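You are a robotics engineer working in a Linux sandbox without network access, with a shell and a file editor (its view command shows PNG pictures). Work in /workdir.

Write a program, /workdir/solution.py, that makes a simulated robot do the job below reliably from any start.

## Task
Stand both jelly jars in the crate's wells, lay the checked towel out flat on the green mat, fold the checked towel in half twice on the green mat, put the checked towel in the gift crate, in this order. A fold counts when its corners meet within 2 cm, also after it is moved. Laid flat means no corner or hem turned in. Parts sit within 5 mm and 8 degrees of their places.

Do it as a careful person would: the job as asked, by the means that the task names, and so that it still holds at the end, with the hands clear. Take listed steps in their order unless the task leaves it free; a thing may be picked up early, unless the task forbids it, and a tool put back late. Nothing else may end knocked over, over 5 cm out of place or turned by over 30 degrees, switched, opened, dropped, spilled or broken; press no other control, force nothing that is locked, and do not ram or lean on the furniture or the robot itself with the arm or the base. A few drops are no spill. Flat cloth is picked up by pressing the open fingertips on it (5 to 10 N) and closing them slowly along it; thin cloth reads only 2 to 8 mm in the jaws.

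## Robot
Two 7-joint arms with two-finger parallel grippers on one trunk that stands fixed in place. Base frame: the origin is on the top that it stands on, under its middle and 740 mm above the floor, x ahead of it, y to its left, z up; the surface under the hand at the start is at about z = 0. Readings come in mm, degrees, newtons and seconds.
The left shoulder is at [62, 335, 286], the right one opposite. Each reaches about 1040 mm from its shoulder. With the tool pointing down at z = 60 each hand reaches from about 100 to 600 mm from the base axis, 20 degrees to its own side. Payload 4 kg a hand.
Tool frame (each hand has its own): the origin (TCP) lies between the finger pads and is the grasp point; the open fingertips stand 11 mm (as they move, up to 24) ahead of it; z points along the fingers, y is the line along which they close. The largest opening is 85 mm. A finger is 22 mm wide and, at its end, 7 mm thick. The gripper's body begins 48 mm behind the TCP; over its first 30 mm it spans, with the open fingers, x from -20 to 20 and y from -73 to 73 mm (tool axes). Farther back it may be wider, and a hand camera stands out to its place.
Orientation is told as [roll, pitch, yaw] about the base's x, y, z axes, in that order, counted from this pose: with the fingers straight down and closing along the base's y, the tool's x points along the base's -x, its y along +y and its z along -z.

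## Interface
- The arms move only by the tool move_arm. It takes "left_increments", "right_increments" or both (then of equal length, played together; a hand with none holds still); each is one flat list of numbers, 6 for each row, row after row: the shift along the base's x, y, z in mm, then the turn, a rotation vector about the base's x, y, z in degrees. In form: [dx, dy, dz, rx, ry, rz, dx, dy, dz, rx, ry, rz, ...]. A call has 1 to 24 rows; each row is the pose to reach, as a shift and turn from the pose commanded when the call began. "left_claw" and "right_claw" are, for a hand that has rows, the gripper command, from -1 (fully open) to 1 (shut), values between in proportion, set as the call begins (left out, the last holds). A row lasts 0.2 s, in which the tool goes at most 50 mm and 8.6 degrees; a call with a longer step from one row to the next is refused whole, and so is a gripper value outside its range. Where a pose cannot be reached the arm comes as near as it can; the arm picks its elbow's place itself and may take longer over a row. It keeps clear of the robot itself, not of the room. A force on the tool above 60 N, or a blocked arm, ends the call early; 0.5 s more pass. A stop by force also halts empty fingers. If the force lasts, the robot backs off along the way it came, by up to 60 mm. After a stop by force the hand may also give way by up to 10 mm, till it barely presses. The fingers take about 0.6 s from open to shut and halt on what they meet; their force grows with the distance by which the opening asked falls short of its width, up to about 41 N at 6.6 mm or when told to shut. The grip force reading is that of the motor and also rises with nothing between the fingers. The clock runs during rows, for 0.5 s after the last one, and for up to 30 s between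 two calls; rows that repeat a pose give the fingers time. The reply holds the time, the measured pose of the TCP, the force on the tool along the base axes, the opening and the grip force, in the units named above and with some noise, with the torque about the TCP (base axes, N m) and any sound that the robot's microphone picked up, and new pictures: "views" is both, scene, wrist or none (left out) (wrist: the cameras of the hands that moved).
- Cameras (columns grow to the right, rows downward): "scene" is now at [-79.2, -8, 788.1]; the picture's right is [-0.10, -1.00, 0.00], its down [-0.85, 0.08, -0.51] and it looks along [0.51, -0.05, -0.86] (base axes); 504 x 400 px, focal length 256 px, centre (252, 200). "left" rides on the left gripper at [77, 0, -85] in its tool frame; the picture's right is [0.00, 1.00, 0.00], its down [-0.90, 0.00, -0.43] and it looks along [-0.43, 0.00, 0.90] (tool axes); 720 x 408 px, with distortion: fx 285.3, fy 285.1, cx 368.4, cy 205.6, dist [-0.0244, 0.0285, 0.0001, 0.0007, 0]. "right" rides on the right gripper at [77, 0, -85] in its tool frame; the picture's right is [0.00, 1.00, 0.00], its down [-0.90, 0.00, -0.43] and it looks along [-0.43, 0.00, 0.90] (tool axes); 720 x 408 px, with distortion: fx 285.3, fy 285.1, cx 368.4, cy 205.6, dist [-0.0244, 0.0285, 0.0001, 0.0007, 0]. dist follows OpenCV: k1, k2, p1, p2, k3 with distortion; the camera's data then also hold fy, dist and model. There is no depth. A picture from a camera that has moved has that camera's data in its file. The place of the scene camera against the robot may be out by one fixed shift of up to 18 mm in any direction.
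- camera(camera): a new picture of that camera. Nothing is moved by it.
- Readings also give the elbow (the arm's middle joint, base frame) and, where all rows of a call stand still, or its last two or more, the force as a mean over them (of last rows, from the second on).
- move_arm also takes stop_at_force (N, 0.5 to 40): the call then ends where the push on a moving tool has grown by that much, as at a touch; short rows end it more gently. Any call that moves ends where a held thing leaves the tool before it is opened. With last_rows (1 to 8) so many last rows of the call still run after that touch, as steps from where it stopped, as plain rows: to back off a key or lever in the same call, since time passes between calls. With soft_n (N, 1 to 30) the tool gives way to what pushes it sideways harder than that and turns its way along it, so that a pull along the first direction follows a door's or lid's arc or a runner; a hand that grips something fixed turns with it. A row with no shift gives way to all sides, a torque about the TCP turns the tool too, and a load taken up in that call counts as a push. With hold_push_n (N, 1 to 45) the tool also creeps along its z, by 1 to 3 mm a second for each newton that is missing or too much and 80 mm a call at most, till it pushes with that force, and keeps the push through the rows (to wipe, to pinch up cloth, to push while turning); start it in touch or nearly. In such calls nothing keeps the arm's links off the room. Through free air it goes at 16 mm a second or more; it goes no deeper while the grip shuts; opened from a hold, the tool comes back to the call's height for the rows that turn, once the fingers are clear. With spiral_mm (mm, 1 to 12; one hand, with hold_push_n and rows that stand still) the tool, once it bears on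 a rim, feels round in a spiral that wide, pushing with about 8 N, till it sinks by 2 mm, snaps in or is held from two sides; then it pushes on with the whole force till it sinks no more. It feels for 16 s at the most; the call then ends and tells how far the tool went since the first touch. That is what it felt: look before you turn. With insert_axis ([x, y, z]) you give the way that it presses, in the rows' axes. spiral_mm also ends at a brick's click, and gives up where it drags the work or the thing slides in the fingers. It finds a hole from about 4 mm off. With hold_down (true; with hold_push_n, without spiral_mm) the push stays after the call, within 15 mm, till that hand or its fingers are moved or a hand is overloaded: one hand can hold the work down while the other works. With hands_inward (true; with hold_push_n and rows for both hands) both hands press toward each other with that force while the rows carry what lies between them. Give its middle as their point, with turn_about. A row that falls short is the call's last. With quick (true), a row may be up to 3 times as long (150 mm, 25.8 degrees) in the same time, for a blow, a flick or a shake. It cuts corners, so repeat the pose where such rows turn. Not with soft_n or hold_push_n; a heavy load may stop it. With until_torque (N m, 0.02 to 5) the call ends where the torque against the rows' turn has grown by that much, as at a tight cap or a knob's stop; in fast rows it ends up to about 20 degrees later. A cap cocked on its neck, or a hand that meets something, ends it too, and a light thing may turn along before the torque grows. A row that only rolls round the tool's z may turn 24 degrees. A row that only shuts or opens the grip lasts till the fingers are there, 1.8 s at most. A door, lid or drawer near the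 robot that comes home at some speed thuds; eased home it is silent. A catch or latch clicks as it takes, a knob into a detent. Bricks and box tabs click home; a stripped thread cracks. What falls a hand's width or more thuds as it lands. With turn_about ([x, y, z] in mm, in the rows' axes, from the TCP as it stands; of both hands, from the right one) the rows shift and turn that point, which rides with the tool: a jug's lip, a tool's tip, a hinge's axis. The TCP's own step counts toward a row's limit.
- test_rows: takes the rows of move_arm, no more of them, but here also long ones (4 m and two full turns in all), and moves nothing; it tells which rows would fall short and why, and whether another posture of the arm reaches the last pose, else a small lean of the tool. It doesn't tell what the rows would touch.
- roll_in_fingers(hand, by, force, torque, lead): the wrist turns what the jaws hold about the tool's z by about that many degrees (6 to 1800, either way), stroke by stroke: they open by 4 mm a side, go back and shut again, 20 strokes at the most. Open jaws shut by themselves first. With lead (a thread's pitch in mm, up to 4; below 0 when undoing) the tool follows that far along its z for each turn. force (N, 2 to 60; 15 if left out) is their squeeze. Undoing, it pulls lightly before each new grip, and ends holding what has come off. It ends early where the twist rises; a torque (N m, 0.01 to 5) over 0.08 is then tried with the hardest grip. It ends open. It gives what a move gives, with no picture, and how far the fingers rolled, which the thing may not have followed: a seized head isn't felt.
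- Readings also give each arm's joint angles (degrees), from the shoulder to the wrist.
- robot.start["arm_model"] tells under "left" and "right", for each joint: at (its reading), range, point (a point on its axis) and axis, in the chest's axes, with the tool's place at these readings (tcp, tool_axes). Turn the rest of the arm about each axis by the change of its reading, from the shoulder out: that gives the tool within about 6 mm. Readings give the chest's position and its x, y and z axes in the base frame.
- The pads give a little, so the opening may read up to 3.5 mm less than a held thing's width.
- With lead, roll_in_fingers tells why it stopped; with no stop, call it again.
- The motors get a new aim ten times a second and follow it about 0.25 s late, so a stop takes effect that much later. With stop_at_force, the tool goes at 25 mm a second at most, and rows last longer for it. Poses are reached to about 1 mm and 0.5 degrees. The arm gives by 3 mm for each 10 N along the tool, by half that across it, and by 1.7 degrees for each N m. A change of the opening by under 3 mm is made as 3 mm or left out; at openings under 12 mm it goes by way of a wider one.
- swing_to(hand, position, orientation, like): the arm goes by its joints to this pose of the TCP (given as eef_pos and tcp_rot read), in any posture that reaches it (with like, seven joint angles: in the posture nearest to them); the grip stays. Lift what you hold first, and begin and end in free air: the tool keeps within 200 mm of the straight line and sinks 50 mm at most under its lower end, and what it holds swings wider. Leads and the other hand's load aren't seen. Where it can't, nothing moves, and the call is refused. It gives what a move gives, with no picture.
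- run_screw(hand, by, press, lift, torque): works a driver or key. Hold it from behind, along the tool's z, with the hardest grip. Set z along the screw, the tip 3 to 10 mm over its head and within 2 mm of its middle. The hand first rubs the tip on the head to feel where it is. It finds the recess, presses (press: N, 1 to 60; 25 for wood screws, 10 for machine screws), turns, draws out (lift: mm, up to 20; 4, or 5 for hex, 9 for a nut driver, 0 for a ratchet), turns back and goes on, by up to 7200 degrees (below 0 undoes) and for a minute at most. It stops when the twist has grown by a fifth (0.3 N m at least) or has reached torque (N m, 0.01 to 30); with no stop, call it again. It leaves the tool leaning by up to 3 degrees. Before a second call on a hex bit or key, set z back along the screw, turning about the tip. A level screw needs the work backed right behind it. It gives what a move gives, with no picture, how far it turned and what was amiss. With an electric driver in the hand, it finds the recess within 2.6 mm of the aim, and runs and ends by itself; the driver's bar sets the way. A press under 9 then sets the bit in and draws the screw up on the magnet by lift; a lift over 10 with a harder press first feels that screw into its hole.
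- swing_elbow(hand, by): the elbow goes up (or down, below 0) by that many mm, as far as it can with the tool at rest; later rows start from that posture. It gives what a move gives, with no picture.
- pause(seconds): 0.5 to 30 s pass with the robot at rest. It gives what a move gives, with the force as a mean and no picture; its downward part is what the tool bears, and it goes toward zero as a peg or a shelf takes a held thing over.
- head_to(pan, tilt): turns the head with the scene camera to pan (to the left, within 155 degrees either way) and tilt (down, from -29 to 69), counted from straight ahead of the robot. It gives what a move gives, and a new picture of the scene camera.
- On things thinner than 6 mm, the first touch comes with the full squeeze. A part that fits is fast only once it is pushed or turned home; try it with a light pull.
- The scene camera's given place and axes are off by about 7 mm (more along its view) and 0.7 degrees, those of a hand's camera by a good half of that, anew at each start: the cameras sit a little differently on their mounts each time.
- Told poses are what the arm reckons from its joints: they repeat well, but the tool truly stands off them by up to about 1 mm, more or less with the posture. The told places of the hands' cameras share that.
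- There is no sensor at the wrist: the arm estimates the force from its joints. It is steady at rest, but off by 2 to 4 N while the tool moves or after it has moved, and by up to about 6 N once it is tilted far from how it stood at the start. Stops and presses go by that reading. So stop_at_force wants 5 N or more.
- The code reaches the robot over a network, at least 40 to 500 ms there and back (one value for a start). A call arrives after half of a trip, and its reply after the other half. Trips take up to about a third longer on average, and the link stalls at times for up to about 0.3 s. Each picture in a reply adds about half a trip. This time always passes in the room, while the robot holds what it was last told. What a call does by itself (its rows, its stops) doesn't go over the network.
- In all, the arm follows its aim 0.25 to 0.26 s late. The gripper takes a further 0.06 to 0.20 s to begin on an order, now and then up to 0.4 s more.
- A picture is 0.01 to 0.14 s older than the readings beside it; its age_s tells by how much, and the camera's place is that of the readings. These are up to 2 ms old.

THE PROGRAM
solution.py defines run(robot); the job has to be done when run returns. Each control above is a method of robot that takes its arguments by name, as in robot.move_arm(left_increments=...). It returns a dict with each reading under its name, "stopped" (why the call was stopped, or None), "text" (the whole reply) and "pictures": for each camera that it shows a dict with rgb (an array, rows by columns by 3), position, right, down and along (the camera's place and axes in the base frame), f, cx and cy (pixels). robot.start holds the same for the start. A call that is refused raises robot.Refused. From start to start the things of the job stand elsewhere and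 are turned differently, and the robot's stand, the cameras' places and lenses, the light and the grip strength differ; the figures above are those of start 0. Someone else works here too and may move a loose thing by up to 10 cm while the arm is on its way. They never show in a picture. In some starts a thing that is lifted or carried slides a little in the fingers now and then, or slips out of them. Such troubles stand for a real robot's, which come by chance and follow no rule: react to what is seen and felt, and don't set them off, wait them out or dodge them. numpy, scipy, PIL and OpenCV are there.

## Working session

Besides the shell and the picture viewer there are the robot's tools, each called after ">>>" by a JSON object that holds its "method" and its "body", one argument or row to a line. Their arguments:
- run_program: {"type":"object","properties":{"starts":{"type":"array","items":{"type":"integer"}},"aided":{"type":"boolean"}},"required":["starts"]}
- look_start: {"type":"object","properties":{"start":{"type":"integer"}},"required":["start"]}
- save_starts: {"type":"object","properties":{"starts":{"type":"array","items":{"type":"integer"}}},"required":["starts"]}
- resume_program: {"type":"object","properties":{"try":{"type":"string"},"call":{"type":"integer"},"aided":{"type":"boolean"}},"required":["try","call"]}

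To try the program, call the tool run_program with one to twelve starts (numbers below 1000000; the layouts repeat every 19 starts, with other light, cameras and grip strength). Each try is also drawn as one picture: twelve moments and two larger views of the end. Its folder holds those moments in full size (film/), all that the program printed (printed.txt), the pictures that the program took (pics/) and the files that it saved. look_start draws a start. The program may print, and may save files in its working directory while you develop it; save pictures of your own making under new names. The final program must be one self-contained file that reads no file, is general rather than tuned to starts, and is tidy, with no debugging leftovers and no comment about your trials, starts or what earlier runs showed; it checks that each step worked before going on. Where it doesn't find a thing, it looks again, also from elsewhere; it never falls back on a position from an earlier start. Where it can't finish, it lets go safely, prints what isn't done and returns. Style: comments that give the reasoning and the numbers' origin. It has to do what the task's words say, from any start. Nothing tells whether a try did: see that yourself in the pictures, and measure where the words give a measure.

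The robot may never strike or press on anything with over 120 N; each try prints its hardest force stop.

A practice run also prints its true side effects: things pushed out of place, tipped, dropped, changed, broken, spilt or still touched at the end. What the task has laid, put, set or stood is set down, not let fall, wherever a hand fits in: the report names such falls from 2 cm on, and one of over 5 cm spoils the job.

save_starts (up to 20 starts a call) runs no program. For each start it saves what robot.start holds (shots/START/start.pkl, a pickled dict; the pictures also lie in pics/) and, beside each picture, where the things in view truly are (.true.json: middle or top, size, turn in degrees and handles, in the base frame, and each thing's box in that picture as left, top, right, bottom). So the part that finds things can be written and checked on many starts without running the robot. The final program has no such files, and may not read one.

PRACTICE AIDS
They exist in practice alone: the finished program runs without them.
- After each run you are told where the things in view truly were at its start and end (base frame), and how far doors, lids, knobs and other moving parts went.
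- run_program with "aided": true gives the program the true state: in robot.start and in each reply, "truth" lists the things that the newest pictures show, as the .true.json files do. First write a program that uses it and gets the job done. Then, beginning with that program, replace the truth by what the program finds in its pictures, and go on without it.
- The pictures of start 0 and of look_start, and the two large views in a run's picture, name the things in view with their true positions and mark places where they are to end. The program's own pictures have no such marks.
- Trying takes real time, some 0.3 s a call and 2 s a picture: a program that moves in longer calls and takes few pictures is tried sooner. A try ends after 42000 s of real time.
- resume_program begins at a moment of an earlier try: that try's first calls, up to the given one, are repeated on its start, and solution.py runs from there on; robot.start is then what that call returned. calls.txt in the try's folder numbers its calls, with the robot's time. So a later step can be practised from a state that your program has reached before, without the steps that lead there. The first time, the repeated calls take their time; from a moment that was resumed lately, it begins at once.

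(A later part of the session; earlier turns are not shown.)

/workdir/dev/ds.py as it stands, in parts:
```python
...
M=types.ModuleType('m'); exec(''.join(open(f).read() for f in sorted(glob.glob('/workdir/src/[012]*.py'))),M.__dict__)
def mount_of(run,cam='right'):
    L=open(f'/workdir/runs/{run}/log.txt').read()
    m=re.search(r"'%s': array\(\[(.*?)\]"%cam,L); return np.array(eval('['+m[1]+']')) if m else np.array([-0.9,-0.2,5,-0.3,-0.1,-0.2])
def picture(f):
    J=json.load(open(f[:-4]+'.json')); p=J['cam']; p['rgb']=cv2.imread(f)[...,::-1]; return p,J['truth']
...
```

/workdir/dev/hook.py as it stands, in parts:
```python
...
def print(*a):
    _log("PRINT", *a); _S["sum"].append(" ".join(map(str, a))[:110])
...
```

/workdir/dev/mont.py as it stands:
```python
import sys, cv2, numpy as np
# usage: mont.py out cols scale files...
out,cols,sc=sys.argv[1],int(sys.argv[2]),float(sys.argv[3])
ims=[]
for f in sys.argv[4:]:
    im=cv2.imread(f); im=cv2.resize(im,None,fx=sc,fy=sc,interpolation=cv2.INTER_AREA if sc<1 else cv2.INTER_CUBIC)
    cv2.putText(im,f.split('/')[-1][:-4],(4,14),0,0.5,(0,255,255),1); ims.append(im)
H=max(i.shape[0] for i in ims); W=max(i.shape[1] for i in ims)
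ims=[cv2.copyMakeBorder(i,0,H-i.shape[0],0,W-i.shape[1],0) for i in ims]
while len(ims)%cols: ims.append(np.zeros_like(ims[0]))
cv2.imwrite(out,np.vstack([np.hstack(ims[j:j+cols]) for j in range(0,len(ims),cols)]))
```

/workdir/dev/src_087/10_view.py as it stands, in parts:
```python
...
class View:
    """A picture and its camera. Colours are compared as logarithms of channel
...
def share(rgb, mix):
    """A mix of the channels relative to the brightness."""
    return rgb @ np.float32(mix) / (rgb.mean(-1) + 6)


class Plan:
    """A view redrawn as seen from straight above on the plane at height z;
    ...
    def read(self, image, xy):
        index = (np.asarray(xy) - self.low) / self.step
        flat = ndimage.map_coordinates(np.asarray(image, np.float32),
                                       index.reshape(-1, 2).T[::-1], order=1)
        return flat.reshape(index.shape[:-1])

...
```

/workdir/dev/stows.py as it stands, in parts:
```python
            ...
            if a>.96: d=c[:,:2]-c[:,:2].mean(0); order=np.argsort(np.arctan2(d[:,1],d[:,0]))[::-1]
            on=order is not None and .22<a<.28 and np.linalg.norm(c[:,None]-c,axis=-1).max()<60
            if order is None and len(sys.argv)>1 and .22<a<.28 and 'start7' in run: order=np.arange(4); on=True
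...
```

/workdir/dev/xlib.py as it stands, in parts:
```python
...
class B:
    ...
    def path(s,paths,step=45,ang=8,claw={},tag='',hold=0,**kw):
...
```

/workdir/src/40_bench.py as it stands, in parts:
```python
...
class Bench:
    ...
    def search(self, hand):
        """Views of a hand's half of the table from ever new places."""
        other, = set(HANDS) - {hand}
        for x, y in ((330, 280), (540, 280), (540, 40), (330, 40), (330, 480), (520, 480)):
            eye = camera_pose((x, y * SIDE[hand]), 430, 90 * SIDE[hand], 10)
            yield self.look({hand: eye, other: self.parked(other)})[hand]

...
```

View /tmp/m.png

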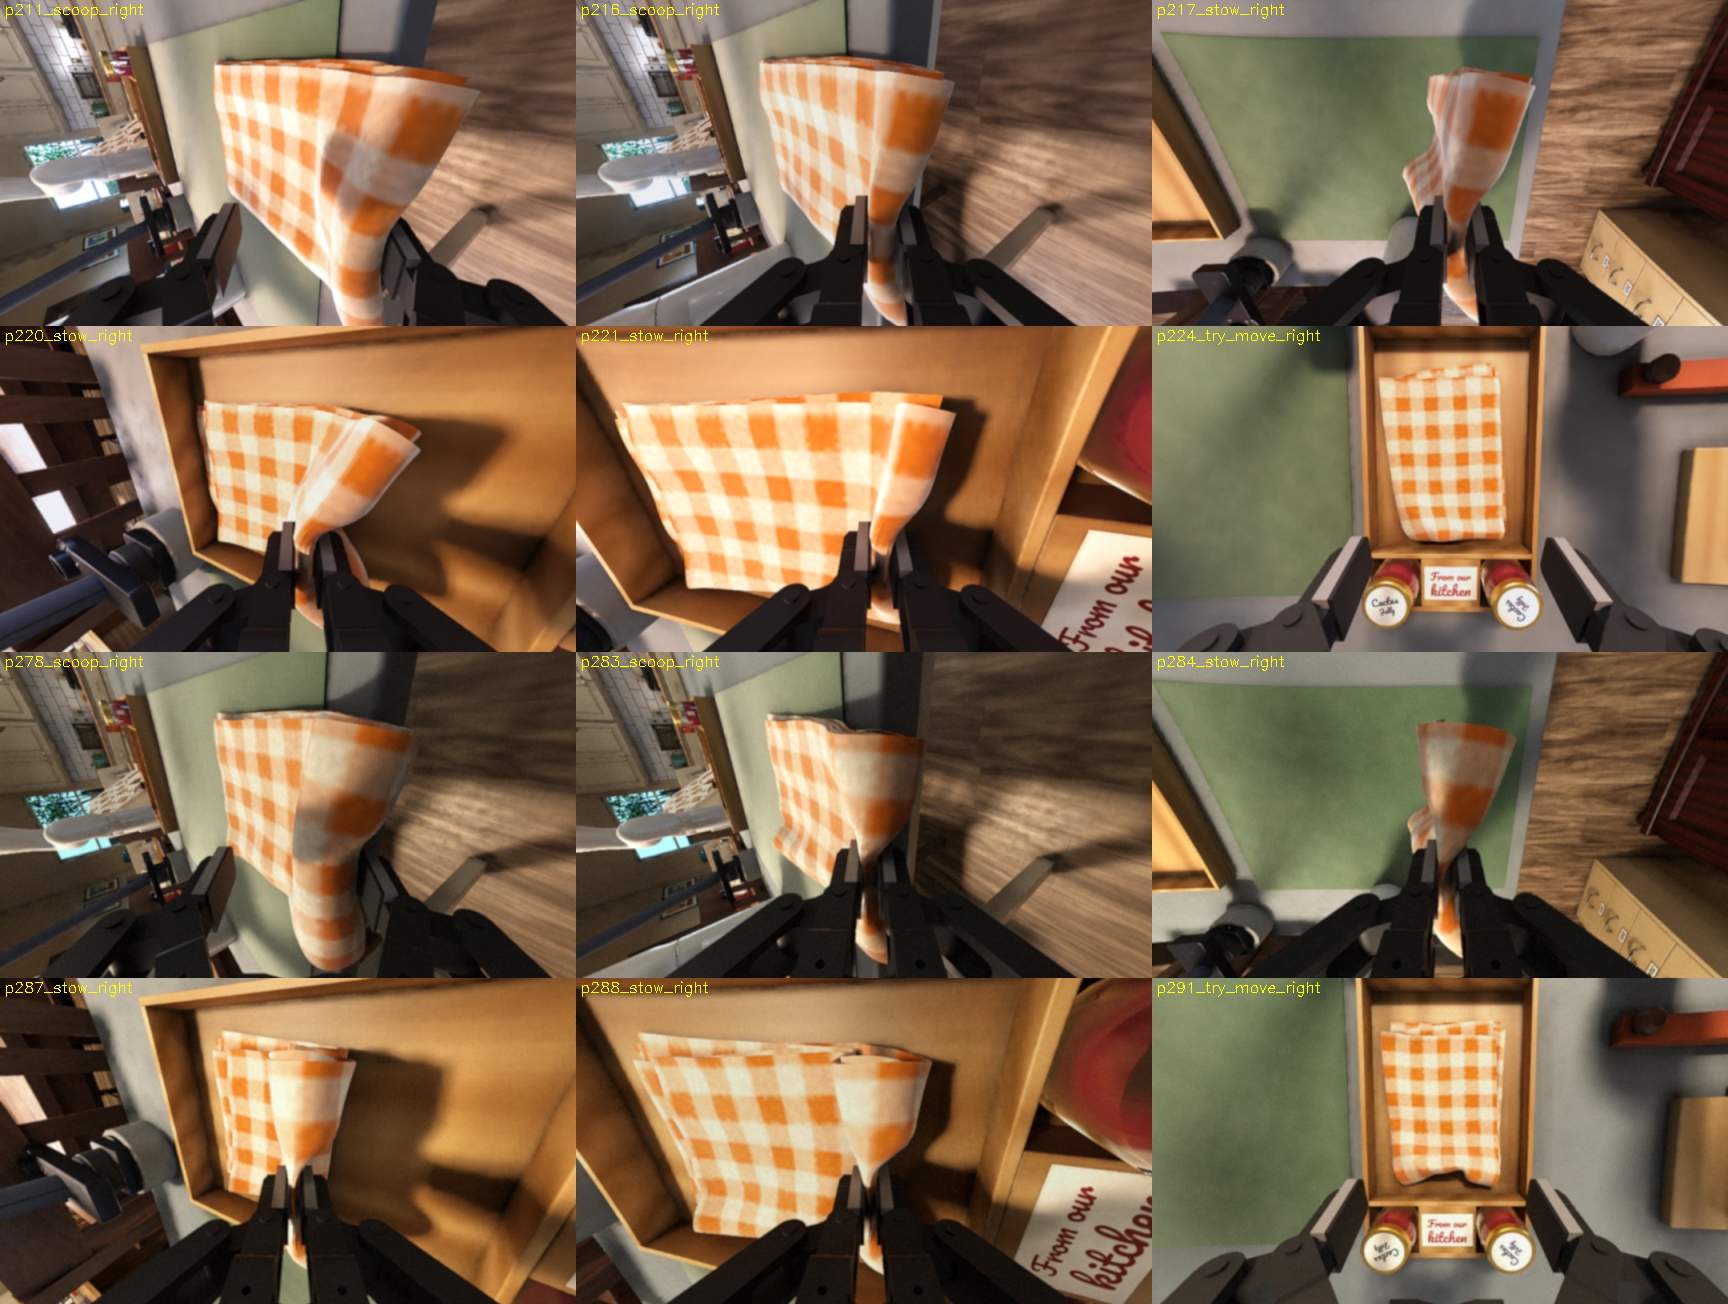

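```bash
cd /workdir; python3 dev/stows.py $(cd runs; ls -d 096_start{268,269,273,274,276,277,280,281,283,284}) | cut -c1-120 | grep -vE "scoop  .*w66"; r=runs/096_start284; python3 dev/mont.py /tmp/m.png 3 0.8 $r/p328_nip_right.png $r/p329*right.png $r/p330*left.png $r/p331*right.png $r/p332*right.png $r/p335*right.png
```

```text
096_start268
  look                                   [444,-105,3] [[4,-4,4],[-1,2,8],[-1,-12,6]] max14 top19
    NOTE apart 13.220589848348634
  137 nip      [382,-293,8] w6.8         [444,-105,3] [[4,-3,4],[-1,3,5],[0,-14,6]] max17 top34
    NOTE nipped 6.8
  138 draw_to_ [377,-520,10] w2.9        [432,-319,3] [[4,-4,4],[-6,1,4],[-3,-25,6]] max26 top41
  139 draw_to_  w85.3                    [432,-319,3] [[4,-4,4],[-6,1,4],[-3,-25,6]] max26 top41
  140 draw_to_ [380,-536,12] w2.9        [433,-335,3] [[4,-4,4],[-6,1,4],[-3,-26,6]] max27 top42
  141 draw_to_ [380,-551,12] w35.6       [433,-336,3] [[4,-4,4],[-6,0,4],[-3,-26,6]] max27 top18
096_start269
  look                                   [443,-107,3] [[5,0,4],[3,5,6],[3,-6,9]] max11 top20
  185 stroke   [401,-136,8] w0.0         [443,-107,4] [[5,0,3],[3,6,7],[1,-1,15]] max15 top19
  look                                   [443,-107,4] [[5,0,3],[4,6,4],[1,0,12]] max12 top19
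    NOTE apart 6.336450029381651
  196 nip      [378,-294,8] w6.4         [443,-109,4] [[5,0,3],[4,6,5],[1,-3,11]] max11 top35
    NOTE nipped 6.4
  197 draw_to_ [375,-518,11] w4.4        [435,-324,4] [[5,0,3],[0,5,6],[-3,-12,9]] max18 top35
  198 draw_to_  w85.2                    [435,-324,4] [[5,-1,3],[0,5,6],[-3,-12,9]] max18 top35
  199 draw_to_ [376,-528,12] w4.4        [435,-335,4] [[5,-1,3],[-1,5,6],[-4,-12,9]] max18 top35
  200 draw_to_ [377,-542,11] w36.4       [435,-336,4] [[5,0,3],[-1,6,6],[-3,-12,9]] max18 top18
  look                                   [170,255,8] [[-4,-1,2],[-8,-3,3],[-1,-7,10]] max12 top25
    NOTE apart 3.2615508248835323
096_start273
  look                                   [443,-161,3] [[3,1,2],[3,6,6],[5,0,20]] max21 top23
    NOTE apart 5.210698627798003
  264 nip      [377,-345,6] w5.6         [443,-161,3] [[3,1,2],[3,6,5],[6,0,18]] max19 top26
    NOTE nipped 5.6
  265 draw_to_ [374,-570,10] w4.7        [435,-376,3] [[3,0,2],[9,4,2],[8,-1,13]] max15 top32
  266 draw_to_  w84.9                    [435,-376,3] [[3,0,2],[9,4,2],[8,-1,13]] max15 top32
  267 draw_to_ [375,-578,12] w4.7        [434,-384,3] [[4,0,2],[10,4,2],[8,-1,13]] max15 top33
  268 draw_to_ [376,-592,12] w36.0       [434,-388,3] [[4,0,2],[10,4,2],[8,-2,13]] max15 top17
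  look                                   [171,202,7] [[-3,0,2],[-6,4,3],[2,4,12]] max13 top20
    NOTE apart 4.666187214098776
096_start274
  look                                   [442,-206,3] [[5,-6,1],[6,-1,5],[5,-14,15]] max21 top21
  230 stroke   [402,-237,9] w0.0         [442,-206,3] [[5,-6,1],[9,-2,1],[2,-3,14]] max15 top18
  look                                   [442,-206,3] [[5,-6,1],[9,-2,1],[2,-5,12]] max13 top19
    NOTE apart 5.033961108063771
  241 nip      [379,-396,10] w4.3        [442,-205,3] [[5,-5,1],[8,-1,1],[3,-16,11]] max20 top35
    NOTE nipped 4.3
  242 draw_to_ [376,-618,11] w3.5        [441,-415,3] [[5,-6,1],[-1,-1,2],[-1,-28,9]] max29 top35
  243 draw_to_  w85.0                    [441,-415,3] [[5,-6,1],[-1,-1,2],[-1,-28,9]] max29 top35
  244 draw_to_ [376,-641,8] w2.3         [440,-445,3] [[5,-2,1],[-1,2,2],[0,-23,8]] max26 top29
  245 draw_to_ [377,-655,12] w36.3       [440,-447,3] [[5,-2,1],[-1,2,2],[0,-22,8]] max25 top23
096_start276
  look                                   [443,-203,3] [[2,-5,1],[1,-4,13],[1,-16,19]] max25 top28
  223 stroke   [399,-238,8] w0.0         [443,-203,3] [[2,-5,1],[2,4,4],[2,-3,17]] max17 top20
  look                                   [443,-203,3] [[2,-5,1],[2,3,5],[2,-4,16]] max17 top19
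    NOTE apart 9.768282204843088
  233 nip      [377,-395,7] w8.0         [443,-203,3] [[2,-5,1],[2,2,7],[1,-7,17]] max18 top35
    NOTE nipped 8.0
  234 draw_to_ [376,-619,11] w4.8        [439,-421,3] [[3,-4,1],[-2,1,6],[-1,-18,15]] max23 top34
  235 draw_to_  w85.3                    [439,-421,3] [[3,-5,1],[-2,1,6],[-1,-18,15]] max23 top34
  236 draw_to_ [376,-629,11] w4.8        [440,-432,3] [[2,-5,1],[-2,0,7],[-2,-19,15]] max24 top34
  237 draw_to_ [376,-645,11] w35.9       [440,-438,3] [[3,-5,1],[-2,0,7],[-1,-19,14]] max24 top17
  look                                   [176,161,6] [[6,2,1],[-4,-16,7],[1,-18,14]] max24 top35
  272 stroke   [207,115,11] w0.0         [179,173,6] [[6,2,1],[-5,-14,6],[1,-9,9]] max20 top34
  look                                   [179,173,6] [[6,2,1],[-4,-14,7],[1,-10,11]] max20 top34
    NOTE apart 14.184487320199985
096_start277
  look                                   [395,-159,3] [[4,1,2],[5,0,3],[1,-2,5]] max6 top19
    NOTE apart 4.971755559677925
  189 nip      [330,-347,6] w6.4         [395,-161,3] [[4,2,2],[5,0,3],[1,-4,5]] max7 top40
    NOTE nipped 6.4
  190 draw_to_ [326,-570,10] w4.5        [396,-378,3] [[4,1,2],[2,-1,3],[-5,-18,5]] max21 top36
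  191 draw_to_  w84.8                    [396,-378,3] [[4,1,2],[2,-1,3],[-5,-18,5]] max21 top36
  192 draw_to_ [329,-577,12] w4.5        [395,-385,3] [[4,2,2],[2,0,3],[-4,-17,5]] max21 top38
  193 draw_to_ [327,-592,12] w36.5       [396,-388,3] [[3,1,2],[2,0,3],[-4,-18,5]] max20 top23
  look                                   [127,195,6] [[-9,-6,1],[-9,-11,2],[8,-2,3]] max19 top41
    PRINT Beginning the towel again: the square is out of shape
096_start280
  look                                   [395,-157,3] [[3,-1,1],[-2,1,3],[-1,-9,9]] max13 top19
    NOTE apart 8.8252593439686
  146 nip      [331,-343,10] w4.8        [395,-156,3] [[3,-1,1],[-2,1,3],[-1,-9,9]] max13 top31
    NOTE nipped 4.8
  147 draw_to_ [326,-571,10] w2.7        [386,-371,3] [[3,-2,1],[-6,0,3],[-5,-19,9]] max22 top35
  148 draw_to_  w85.2                    [386,-372,3] [[3,-1,1],[-6,1,3],[-5,-18,9]] max21 top35
  149 draw_to_ [329,-585,10] w2.7        [386,-384,3] [[4,-2,1],[-5,0,3],[-4,-19,9]] max21 top33
  150 draw_to_ [329,-598,12] w35.5       [387,-387,3] [[3,-2,1],[-6,0,3],[-4,-19,8]] max21 top16
  look                                   [120,184,6] [[1,-2,2],[1,3,3],[18,10,9]] max22 top30
  191 stroke   [156,150,12] w0.0         [116,183,6] [[1,-1,2],[1,3,4],[6,6,9]] max12 top29
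  look                                   [117,183,6] [[1,-1,2],[1,3,4],[6,5,7]] max10 top29
    NOTE apart 5.705835090159787
096_start281
  look                                   [445,-102,3] [[2,-4,1],[4,-2,2],[4,-10,8]] max13 top21
    NOTE apart 10.148603149258927
  138 nip      [379,-294,7] w7.7         [445,-102,3] [[2,-3,1],[3,-1,2],[3,-13,8]] max16 top46
    NOTE nipped 7.7
  139 draw_to_ [381,-520,9] w2.4         [453,-307,3] [[2,-4,3],[-6,-2,5],[5,-38,7]] max39 top45
  140 draw_to_  w85.2                    [453,-307,3] [[2,-4,3],[-6,-2,5],[5,-38,7]] max39 top45
  141 draw_to_ [380,-546,12] w2.4        [454,-335,3] [[2,-4,3],[-6,-1,5],[5,-38,7]] max39 top48
  142 draw_to_ [380,-560,12] w36.5       [453,-343,3] [[3,-4,3],[-5,-2,5],[6,-39,7]] max40 top24
  look                                   [176,245,6] [[7,6,2],[3,-2,4],[23,4,8]] max25 top28
  183 stroke   [215,203,11] w0.0         [167,242,6] [[7,5,2],[3,-3,4],[13,1,7]] max15 top22
  look                                   [167,242,6] [[7,5,1],[3,-3,3],[13,0,8]] max15 top22
    NOTE apart 12.077694224342709
096_start283
  look                                   [447,-109,3] [[4,-3,1],[6,2,3],[2,-1,5]] max7 top18
    NOTE apart 2.777846481346689
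  140 nip      [381,-296,8] w8.0         [447,-109,4] [[4,-3,1],[6,3,3],[3,-6,4]] max10 top40
    NOTE nipped 8.0
  141 draw_to_ [378,-520,9] w7.2         [451,-325,5] [[4,-3,1],[5,2,3],[5,-14,3]] max16 top41
  142 draw_to_  w85.2                    [450,-325,5] [[5,-3,1],[6,2,3],[6,-14,3]] max16 top41
  143 draw_to_ [379,-532,12] w6.8        [449,-337,5] [[4,-2,1],[5,3,3],[6,-13,3]] max16 top44
  144 draw_to_ [380,-545,12] w36.0       [449,-339,5] [[4,-3,1],[5,2,3],[6,-14,3]] max16 top22
  look                                   [173,263,6] [[-6,-10,2],[-7,2,1],[-1,-1,4]] max12 top26
    NOTE apart 5.991983563721958
096_start284
  look                                   [437,-103,3] [[8,-7,0],[10,-3,2],[10,-11,7]] max16 top21
  317 stroke   [401,-135,8] w0.0         [437,-103,3] [[7,-4,0],[7,4,1],[6,0,10]] max12 top18
  look                                   [437,-103,3] [[7,-4,0],[7,3,1],[6,-1,9]] max11 top18
    NOTE apart 8.865742228231783
  328 nip      [376,-294,8] w7.8         [437,-104,3] [[7,-4,0],[7,2,2],[6,-2,9]] max11 top35
    NOTE nipped 7.8
  329 draw_to_ [374,-520,11] w6.3        [432,-324,3] [[7,-4,0],[6,-1,3],[3,-10,9]] max14 top34
  330 draw_to_  w85.1                    [432,-324,3] [[7,-5,0],[6,-1,3],[3,-10,9]] max14 top34
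  331 draw_to_ [375,-525,12] w5.9        [431,-330,3] [[7,-4,0],[6,0,3],[3,-10,9]] max14 top33
  332 draw_to_ [376,-541,11] w35.9       [432,-357,3] [[7,-4,0],[6,-1,3],[3,-10,10]] max14 top15
```

View /tmp/m.png

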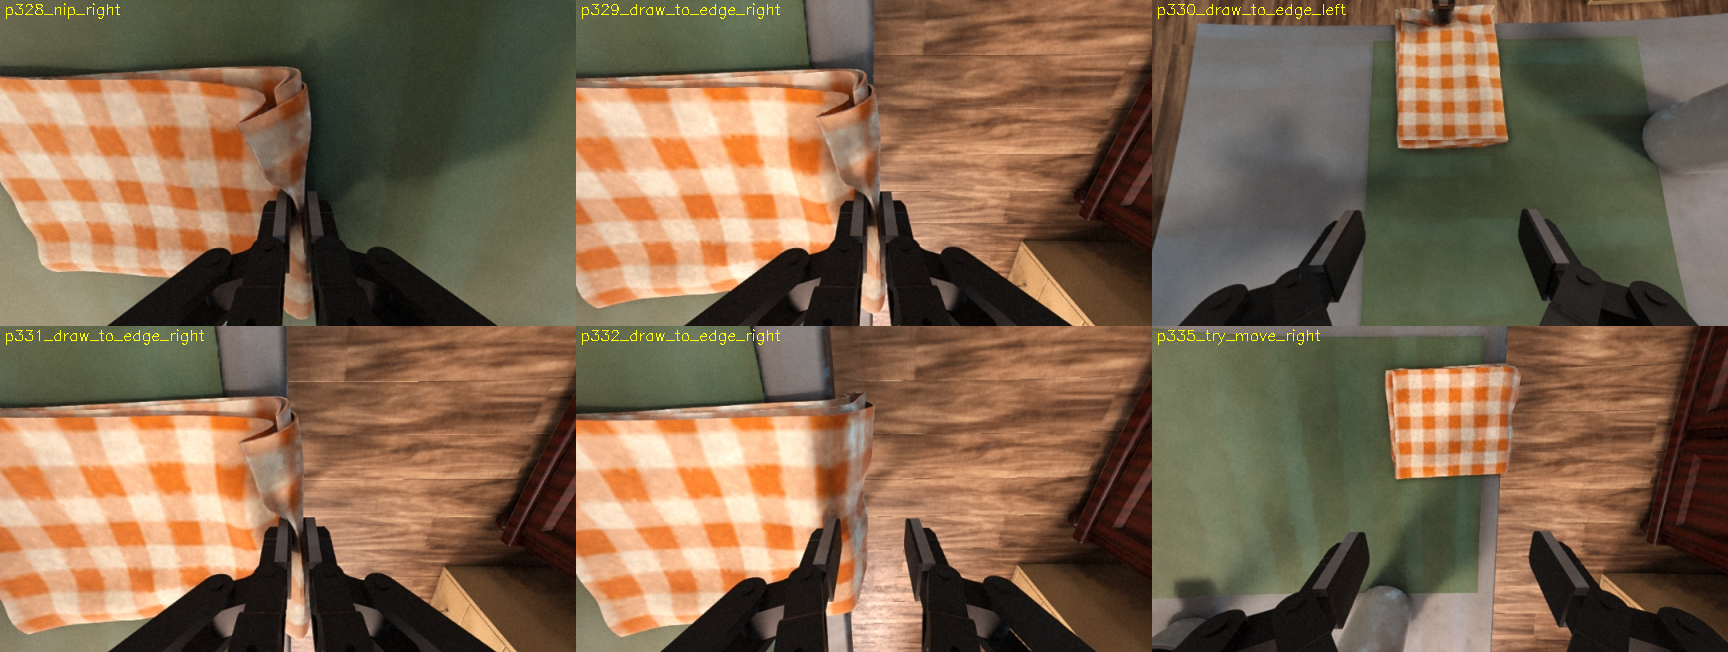

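```bash
cd /workdir; sed -i 's/on=order is not None and .22<a<.28/on=order is not None and .17<a<.28/' dev/stows.py; python3 dev/stows.py $(cd runs; ls -d 096_start{268,269,273,274,276,277,280,281,283}) | cut -c1-120 | awk '/^096/{print;next} /scoop/{f=1} /^ +look/{if(f){print; f=0}} f' | grep -vE "scoop  .*w66"
```

```text
096_start268
  165 scoop    [374,-521,7] w7.2         [431,-343,3] [[4,-4,4],[-4,0,5],[0,-13,6]] max14 top26
  166 stow     [373,-360,278] w6.8       [441,-373,104] [[-4,8,0],[-9,16,-1],[-9,25,10]] max28 top308
  168 stow     [97,186,213] w6.8         [97,252,39] [[-7,0,2],[-8,-4,4],[-21,-4,16]] max27 top239
  169 stow     [292,185,70] w6.8         [199,259,6] [[1,0,5],[-2,-4,5],[2,-8,6]] max10 top94
  170 stow     [344,186,23] w6.8         [196,259,6] [[1,0,5],[-3,-4,5],[2,-7,7]] max10 top51
  172 stow     [352,185,140] w29.5       [196,259,6] [[0,0,5],[-3,-4,5],[2,-7,7]] max10 top39
  look                                   [196,259,6] [[0,0,5],[-3,-4,5],[2,-7,7]] max10 top39
096_start269
  224 scoop    [372,-520,5] w4.4         [435,-337,4] [[5,0,3],[0,5,5],[-2,-3,12]] max13 top35
  225 stow     [373,-359,280] w4.4       [432,-350,94] [[-1,3,-4],[-6,13,-8],[-12,30,4]] max33 top312
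  227 stow     [97,185,213] w4.0         [103,245,26] [[-3,2,-3],[-8,1,-6],[-21,-3,5]] max22 top241
  228 stow     [291,185,71] w4.0         [159,257,8] [[-5,-1,2],[-9,-2,3],[-2,-7,10]] max12 top97
  229 stow     [343,185,22] w4.4         [170,255,8] [[-4,-1,2],[-8,-3,3],[-1,-7,10]] max12 top52
  231 stow     [351,185,141] w30.4       [170,255,8] [[-4,-1,2],[-8,-3,3],[-1,-7,10]] max12 top25
  look                                   [170,255,8] [[-4,-1,2],[-8,-3,3],[-1,-7,10]] max12 top25
096_start273
  284 scoop    [374,-571,4] w6.5         [434,-388,3] [[4,0,2],[10,3,2],[10,-6,14]] max18 top23
  285 stow     [375,-409,280] w4.7       [428,-419,94] [[5,10,-2],[11,14,-3],[13,30,9]] max34 top314
  287 stow     [97,136,213] w4.3         [97,194,28] [[-10,1,-3],[-15,7,-3],[-30,9,11]] max33 top245
  288 stow     [290,136,70] w4.3         [157,204,7] [[-3,0,1],[-7,5,3],[0,5,11]] max12 top100
  289 stow     [343,136,23] w4.7         [171,202,7] [[-3,0,2],[-6,4,3],[2,4,12]] max13 top56
  291 stow     [350,136,140] w29.4       [171,202,7] [[-3,0,2],[-6,4,3],[2,4,12]] max13 top20
  look                                   [171,202,7] [[-3,0,2],[-6,4,3],[2,4,12]] max13 top20
096_start274
  283 scoop    [374,-620,6] w8.2         [441,-446,3] [[4,-3,1],[-2,1,3],[-1,-20,7]] max21 top27
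  284 stow     [374,-460,278] w7.4       [428,-459,95] [[11,-2,11],[5,15,4],[2,22,26]] max34 top306
  286 stow     [98,85,214] w5.5          [82,148,34] [[5,8,13],[-15,-2,5],[-19,-1,30]] max36 top237
  287 stow     [291,85,69] w5.5          [174,159,6] [[11,6,1],[-1,-10,4],[20,-8,8]] max23 top91
  288 stow     [344,85,23] w5.5          [174,154,6] [[11,7,1],[0,-10,4],[22,-7,8]] max24 top47
  290 stow     [352,85,140] w29.6        [174,154,6] [[11,7,1],[0,-10,4],[22,-7,8]] max24 top46
  look                                   [174,154,6] [[11,7,1],[0,-10,4],[22,-7,8]] max24 top46
096_start276
  261 scoop    [372,-622,5] w9.2         [441,-443,3] [[3,-7,2],[-1,-5,7],[-2,-15,16]] max22 top26
  262 stow     [372,-459,278] w6.1       [442,-479,100] [[1,4,10],[-13,34,5],[-13,38,11]] max42 top306
  264 stow     [97,87,215] w5.7          [90,162,38] [[-3,-2,10],[-30,-18,8],[-33,-17,16]] max40 top239
  265 stow     [290,85,70] w5.7          [174,163,6] [[6,3,1],[-6,-16,9],[-1,-18,14]] max26 top93
  266 stow     [343,85,22] w5.7          [176,161,6] [[6,2,1],[-4,-16,7],[2,-18,14]] max24 top49
  268 stow     [351,85,140] w29.6        [176,161,6] [[6,2,1],[-4,-16,7],[1,-18,14]] max24 top35
  look                                   [176,161,6] [[6,2,1],[-4,-16,7],[1,-18,14]] max24 top35
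096_start277
  216 scoop    [326,-572,4] w12.5        [396,-388,3] [[4,1,2],[2,-1,3],[0,-7,5]] max9 top24
  217 stow     [326,-409,280] w9.1       [375,-430,89] [[10,24,-4],[7,36,-3],[5,38,17]] max42 top312
  219 stow     [48,135,213] w9.1         [69,181,20] [[-21,7,-5],[-25,3,-4],[-30,-1,17]] max34 top241
  220 stow     [240,137,71] w8.8         [101,198,6] [[-9,-5,1],[-10,-10,2],[8,-3,3]] max19 top96
  221 stow     [294,135,21] w9.1         [116,197,6] [[-9,-5,0],[-9,-10,2],[9,-1,3]] max20 top50
  223 stow     [302,136,141] w30.1       [127,195,6] [[-9,-6,1],[-9,-11,2],[8,-2,3]] max19 top41
  look                                   [127,195,6] [[-9,-6,1],[-9,-11,2],[8,-2,3]] max19 top41
096_start280
  180 scoop    [326,-571,7] w11.2        [383,-391,3] [[2,-3,2],[-6,0,4],[-2,-15,9]] max18 top28
  181 stow     [324,-409,278] w7.1       [363,-429,90] [[-1,5,6],[-5,32,3],[-1,47,21]] max51 top307
  183 stow     [47,134,213] w7.1         [55,179,26] [[-7,0,7],[-31,-1,6],[-44,7,28]] max53 top239
  184 stow     [240,135,70] w6.8         [117,185,6] [[1,-1,2],[1,4,3],[18,11,9]] max23 top94
  185 stow     [293,135,23] w7.1         [120,184,6] [[1,-1,2],[1,3,3],[18,10,9]] max22 top49
  187 stow     [300,135,140] w29.9       [120,184,6] [[1,-2,2],[1,3,3],[18,10,9]] max22 top30
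  look                                   [120,184,6] [[1,-2,2],[1,3,3],[18,10,9]] max22 top30
096_start281
  172 scoop    [383,-520,5] w10.1        [451,-345,3] [[3,-5,2],[-4,-3,4],[0,-20,8]] max22 top27
  173 stow     [383,-359,279] w9.1       [439,-377,98] [[-1,25,5],[-7,25,4],[-3,37,23]] max44 top308
  175 stow     [97,184,214] w9.6         [103,237,29] [[-22,2,10],[-23,-5,9],[-33,1,31]] max45 top240
  176 stow     [291,185,70] w9.6         [184,247,6] [[7,6,2],[3,-2,4],[23,1,8]] max24 top95
  177 stow     [344,186,21] w9.6         [176,246,6] [[8,5,2],[3,-3,4],[23,3,8]] max25 top48
  179 stow     [351,186,140] w30.5       [176,245,6] [[7,6,2],[3,-2,4],[23,4,8]] max25 top28
  look                                   [176,245,6] [[7,6,2],[3,-2,4],[23,4,8]] max25 top28
096_start283
  174 scoop    [378,-522,5] w4.8         [449,-340,3] [[4,-3,1],[5,5,2],[4,-1,4]] max8 top31
  175 stow     [377,-358,279] w4.0       [449,-351,100] [[-4,2,-7],[2,6,-10],[0,13,-2]] max13 top311
  177 stow     [98,186,213] w4.0         [115,243,29] [[-12,0,-4],[-7,6,-6],[-17,9,5]] max20 top242
  178 stow     [292,185,71] w4.0         [160,267,6] [[-6,-10,2],[-7,2,1],[-2,-2,4]] max12 top98
  179 stow     [343,186,22] w4.0         [173,263,6] [[-6,-10,2],[-7,2,1],[-2,-1,4]] max12 top53
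  181 stow     [351,186,140] w30.0       [173,263,6] [[-6,-10,2],[-7,2,1],[-1,-1,4]] max12 top26
  look                                   [173,263,6] [[-6,-10,2],[-7,2,1],[-1,-1,4]] max12 top26
```

```bash
cd /workdir; python3 dev/stows.py $(cd runs; ls -d 096_start{268,269,273,274,276,277,280,281,283}) | cut -c1-120 | grep -E "^096|scoop  "; f=""; for k in 274 276 280 281 269; do f="$f $(ls runs/096_start$k/p*_scoop_right.png | tail -3)"; done; python3 dev/mont.py /tmp/m.png 3 0.8 $f
```

```text
096_start268
  159 scoop    [374,-496,-14] w66.2      [433,-337,3] [[4,-3,4],[-5,1,5],[0,-11,6]] max13 top14
  160 scoop    [373,-496,26] w66.2       [433,-336,3] [[4,-4,4],[-5,1,5],[0,-12,6]] max14 top32
  165 scoop    [374,-521,7] w7.2         [431,-343,3] [[4,-4,4],[-4,0,5],[0,-13,6]] max14 top26
096_start269
  218 scoop    [373,-496,-13] w66.4      [435,-336,4] [[5,0,3],[0,6,5],[-2,-2,12]] max12 top16
  219 scoop    [372,-495,25] w66.4       [435,-336,4] [[5,0,3],[0,6,5],[-2,-2,12]] max12 top29
  224 scoop    [372,-520,5] w4.4         [435,-337,4] [[5,0,3],[0,5,5],[-2,-3,12]] max13 top35
096_start273
  278 scoop    [374,-546,-14] w66.0      [434,-388,3] [[4,0,2],[10,4,2],[8,-2,13]] max15 top17
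  279 scoop    [375,-546,26] w66.0       [434,-388,3] [[4,0,2],[10,4,2],[8,-2,13]] max15 top28
  284 scoop    [374,-571,4] w6.5         [434,-388,3] [[4,0,2],[10,3,2],[10,-6,14]] max18 top23
096_start274
  277 scoop    [374,-596,-14] w66.3      [441,-446,3] [[4,-2,1],[-2,6,2],[-2,-11,8]] max18 top16
  278 scoop    [373,-596,26] w66.3       [441,-446,3] [[4,-2,1],[-2,6,2],[-2,-11,8]] max18 top35
  283 scoop    [374,-620,6] w8.2         [441,-446,3] [[4,-3,1],[-2,1,3],[-1,-20,7]] max21 top27
096_start276
  255 scoop    [373,-596,-14] w66.4      [440,-438,3] [[3,-5,1],[-1,-1,7],[-2,-11,16]] max20 top19
  256 scoop    [373,-596,26] w66.4       [440,-438,3] [[3,-5,1],[-1,-1,7],[-2,-10,16]] max19 top36
  261 scoop    [372,-622,5] w9.2         [441,-443,3] [[3,-7,2],[-1,-5,7],[-2,-15,16]] max22 top26
096_start277
  210 scoop    [326,-546,-14] w66.4      [396,-388,3] [[4,1,2],[2,-1,3],[1,-5,5]] max7 top13
  211 scoop    [328,-547,26] w66.4       [396,-388,3] [[3,1,2],[2,-1,3],[1,-5,5]] max7 top33
  216 scoop    [326,-572,4] w12.5        [396,-388,3] [[4,1,2],[2,-1,3],[0,-7,5]] max9 top24
096_start280
  174 scoop    [324,-546,-13] w66.5      [387,-387,3] [[4,-2,1],[-4,2,3],[-1,-11,8]] max14 top13
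  175 scoop    [325,-547,26] w66.5       [387,-387,3] [[4,-2,1],[-4,2,3],[-1,-11,8]] max14 top31
  180 scoop    [326,-571,7] w11.2        [383,-391,3] [[2,-3,2],[-6,0,4],[-2,-15,9]] max18 top28
096_start281
  166 scoop    [384,-496,-14] w66.5      [453,-343,3] [[3,-4,2],[-4,-2,4],[-1,-13,8]] max15 top14
  167 scoop    [383,-496,26] w66.5       [453,-343,3] [[3,-4,2],[-4,-2,4],[-1,-13,8]] max15 top34
  172 scoop    [383,-520,5] w10.1        [451,-345,3] [[3,-5,2],[-4,-3,4],[0,-20,8]] max22 top27
096_start283
  168 scoop    [377,-495,-14] w66.4      [449,-339,3] [[4,-3,1],[6,6,2],[4,0,4]] max9 top12
  169 scoop    [377,-496,26] w66.4       [449,-339,3] [[4,-3,1],[6,6,2],[4,0,4]] max9 top26
  174 scoop    [378,-522,5] w4.8         [449,-340,3] [[4,-3,1],[5,5,2],[4,-1,4]] max8 top31
```

View /tmp/m.png

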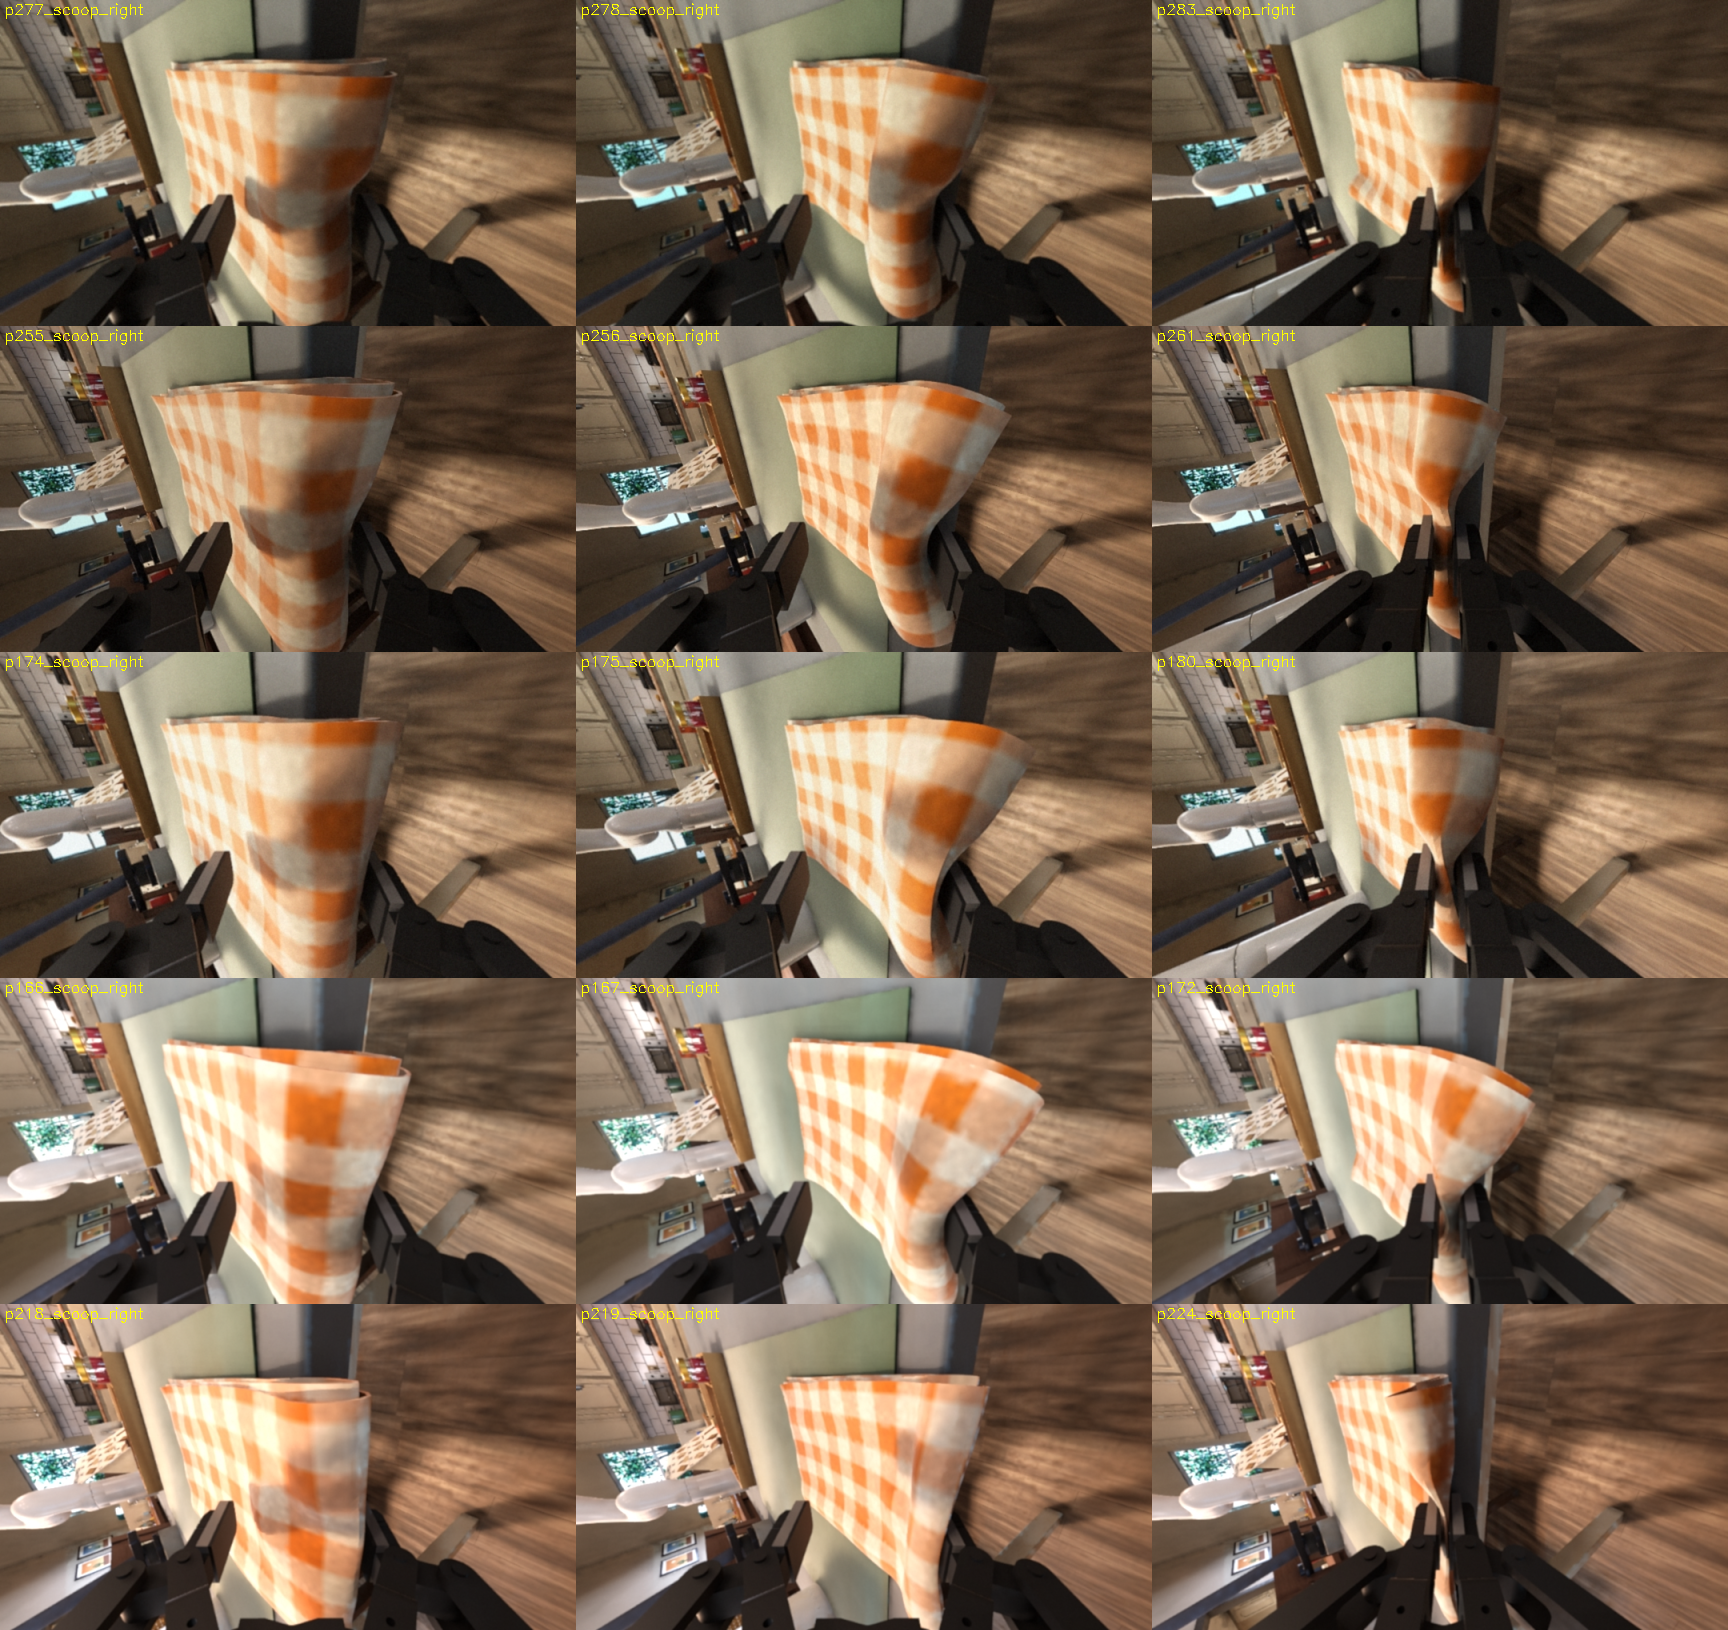

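```bash
cd /workdir; cat dev/ds.py | head -50; cat dev/short.sh; dev/short.sh 096 2>/dev/null | cut -c1-330; python3 - <<'E'
import re,glob,numpy as np
for f in sorted(glob.glob('runs/0[89]*/log.txt')):
    L=open(f).read().split('\n'); last=None; rim=None
    for l in L:
        if l.startswith('NOTE quad'): last=l
        if l.startswith('NOTE scooped'):
            w=float(l.split()[2]); s=re.search(r'sides \[(.*?)\]',last or '')
            if s:
                s=np.array(s[1].split(),float)
                if s[1]<215: print(f.split('/')[1], 'on table',s[[1,3]].mean().round(), 'w',w)
E
```

```text
import sys,glob,json,cv2,re,numpy as np,types,os
np.set_printoptions(precision=1,suppress=True,linewidth=200)
M=types.ModuleType('m'); exec(''.join(open(f).read() for f in sorted(glob.glob('/workdir/src/[012]*.py'))),M.__dict__)
def mount_of(run,cam='right'):
    L=open(f'/workdir/runs/{run}/log.txt').read()
    m=re.search(r"'%s': array\(\[(.*?)\]"%cam,L); return np.array(eval('['+m[1]+']')) if m else np.array([-0.9,-0.2,5,-0.3,-0.1,-0.2])
def picture(f):
    J=json.load(open(f[:-4]+'.json')); p=J['cam']; p['rgb']=cv2.imread(f)[...,::-1]; return p,J['truth']
def load(run,call,z,cam='right'):
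    fs=[f for f in sorted(glob.glob(f'/workdir/runs/{run}/p*_{cam}.png')) if int(f.split('/')[-1][1:4])<=call]; f=fs[-1]
    p,T=picture(f); v=M.View(p,cam,mount_of(run,cam))
    t=[t for t in T if 'towel' in t['name']][0]
    cr=[c for c in T if c['name']=='gift crate']; keep=[(np.r_[cr[-1]['centre'][:2],0.],M.CRATE.size+24)] if cr and 'centre' in cr[-1] and cam=='right' else []
    return M.Towel(v,t['centre'][:2],z,keep),np.array(t['own_corners'],float),t
def looks(pattern,lo,hi):
    for run in sorted(glob.glob('/workdir/runs/'+pattern)):
        run=run.split('/')[-1]
        if not os.path.exists(f'/workdir/runs/{run}/log.txt'): continue
        for call,a in re.findall(r'TOWEL (\d+) area (\S+)',open(f'/workdir/runs/{run}/log.txt').read()):
            if lo<=float(a)<=hi: yield run,int(call),float(a)
#!/bin/bash
# short.sh run...: truth lines and grip widths only
cd /workdir; for r in "$@"; do echo "== $r"; awk '/ r:\[/{match($0,/ r:\[[^]]*\]/); p=substr($0,RSTART,RLENGTH); n=split($0,a," w"); w=a[n]; sub(/ .*/,"",w); last=$1" "$2 p " w" w} /^ +open/{print last " |" $0} /TOWEL|PRINT|NOTE|Setback/{print}' runs/$r/log.txt | sed -E 's/ +/ /g; s/\[ /[/g; s/, /,/g; s/ d03.*dmax/ max/; s/open [0-9.]+ //' | cut -c1-190; done
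== 096
094_start248 on table 194.0 w 4.3
096_start268 on table 181.0 w 7.2
096_start269 on table 185.0 w 4.4
096_start273 on table 186.0 w 6.5
096_start274 on table 174.0 w 8.2
096_start276 on table 178.0 w 9.2
096_start277 on table 182.0 w 12.5
096_start280 on table 181.0 w 11.2
096_start281 on table 175.0 w 10.1
096_start283 on table 185.0 w 4.8
```

```bash
cd /workdir; cp -r src dev/src_096; cat > dev/tly0.py <<'E'
import sys; sys.path.insert(0,'dev')
from ds import *
tiles=[]
for f in sorted(glob.glob('runs/096_start27[89]/p*_left.png')):
    p,T=picture(f); ly=[t for t in T if 'jar' in t['name'] and t['tilt']>60]
    if not ly: continue
    v=M.View(p,'left',mount_of(f.split('/')[1],'left')); c=np.array(ly[0]['centre'][:2])
    pl=M.Plan(v,c-80,c+80,38,0.8)
    if pl.seen[70:130,70:130].mean()<.9: continue
    im=pl.rgb[...,::-1].astype(np.uint8).copy()
    red=np.clip(M.share(pl.rgb,(1,-2,1))*128,0,255).astype(np.uint8); gold=np.clip(M.share(pl.rgb,(.5,.5,-1))*200,0,255).astype(np.uint8)
    cv2.putText(im,f.split('/')[-1][:4]+f" {ly[0]['yaw']}",(2,12),0,.4,(0,255,255))
    tiles.append(np.vstack([im,np.repeat(red[...,None],3,-1),np.repeat(gold[...,None],3,-1)]))
print(len(tiles)); tiles=tiles[::2][:9]
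cv2.imwrite('/tmp/m.png',np.hstack(tiles))
E
python3 dev/tly0.py
```

```text
14
```

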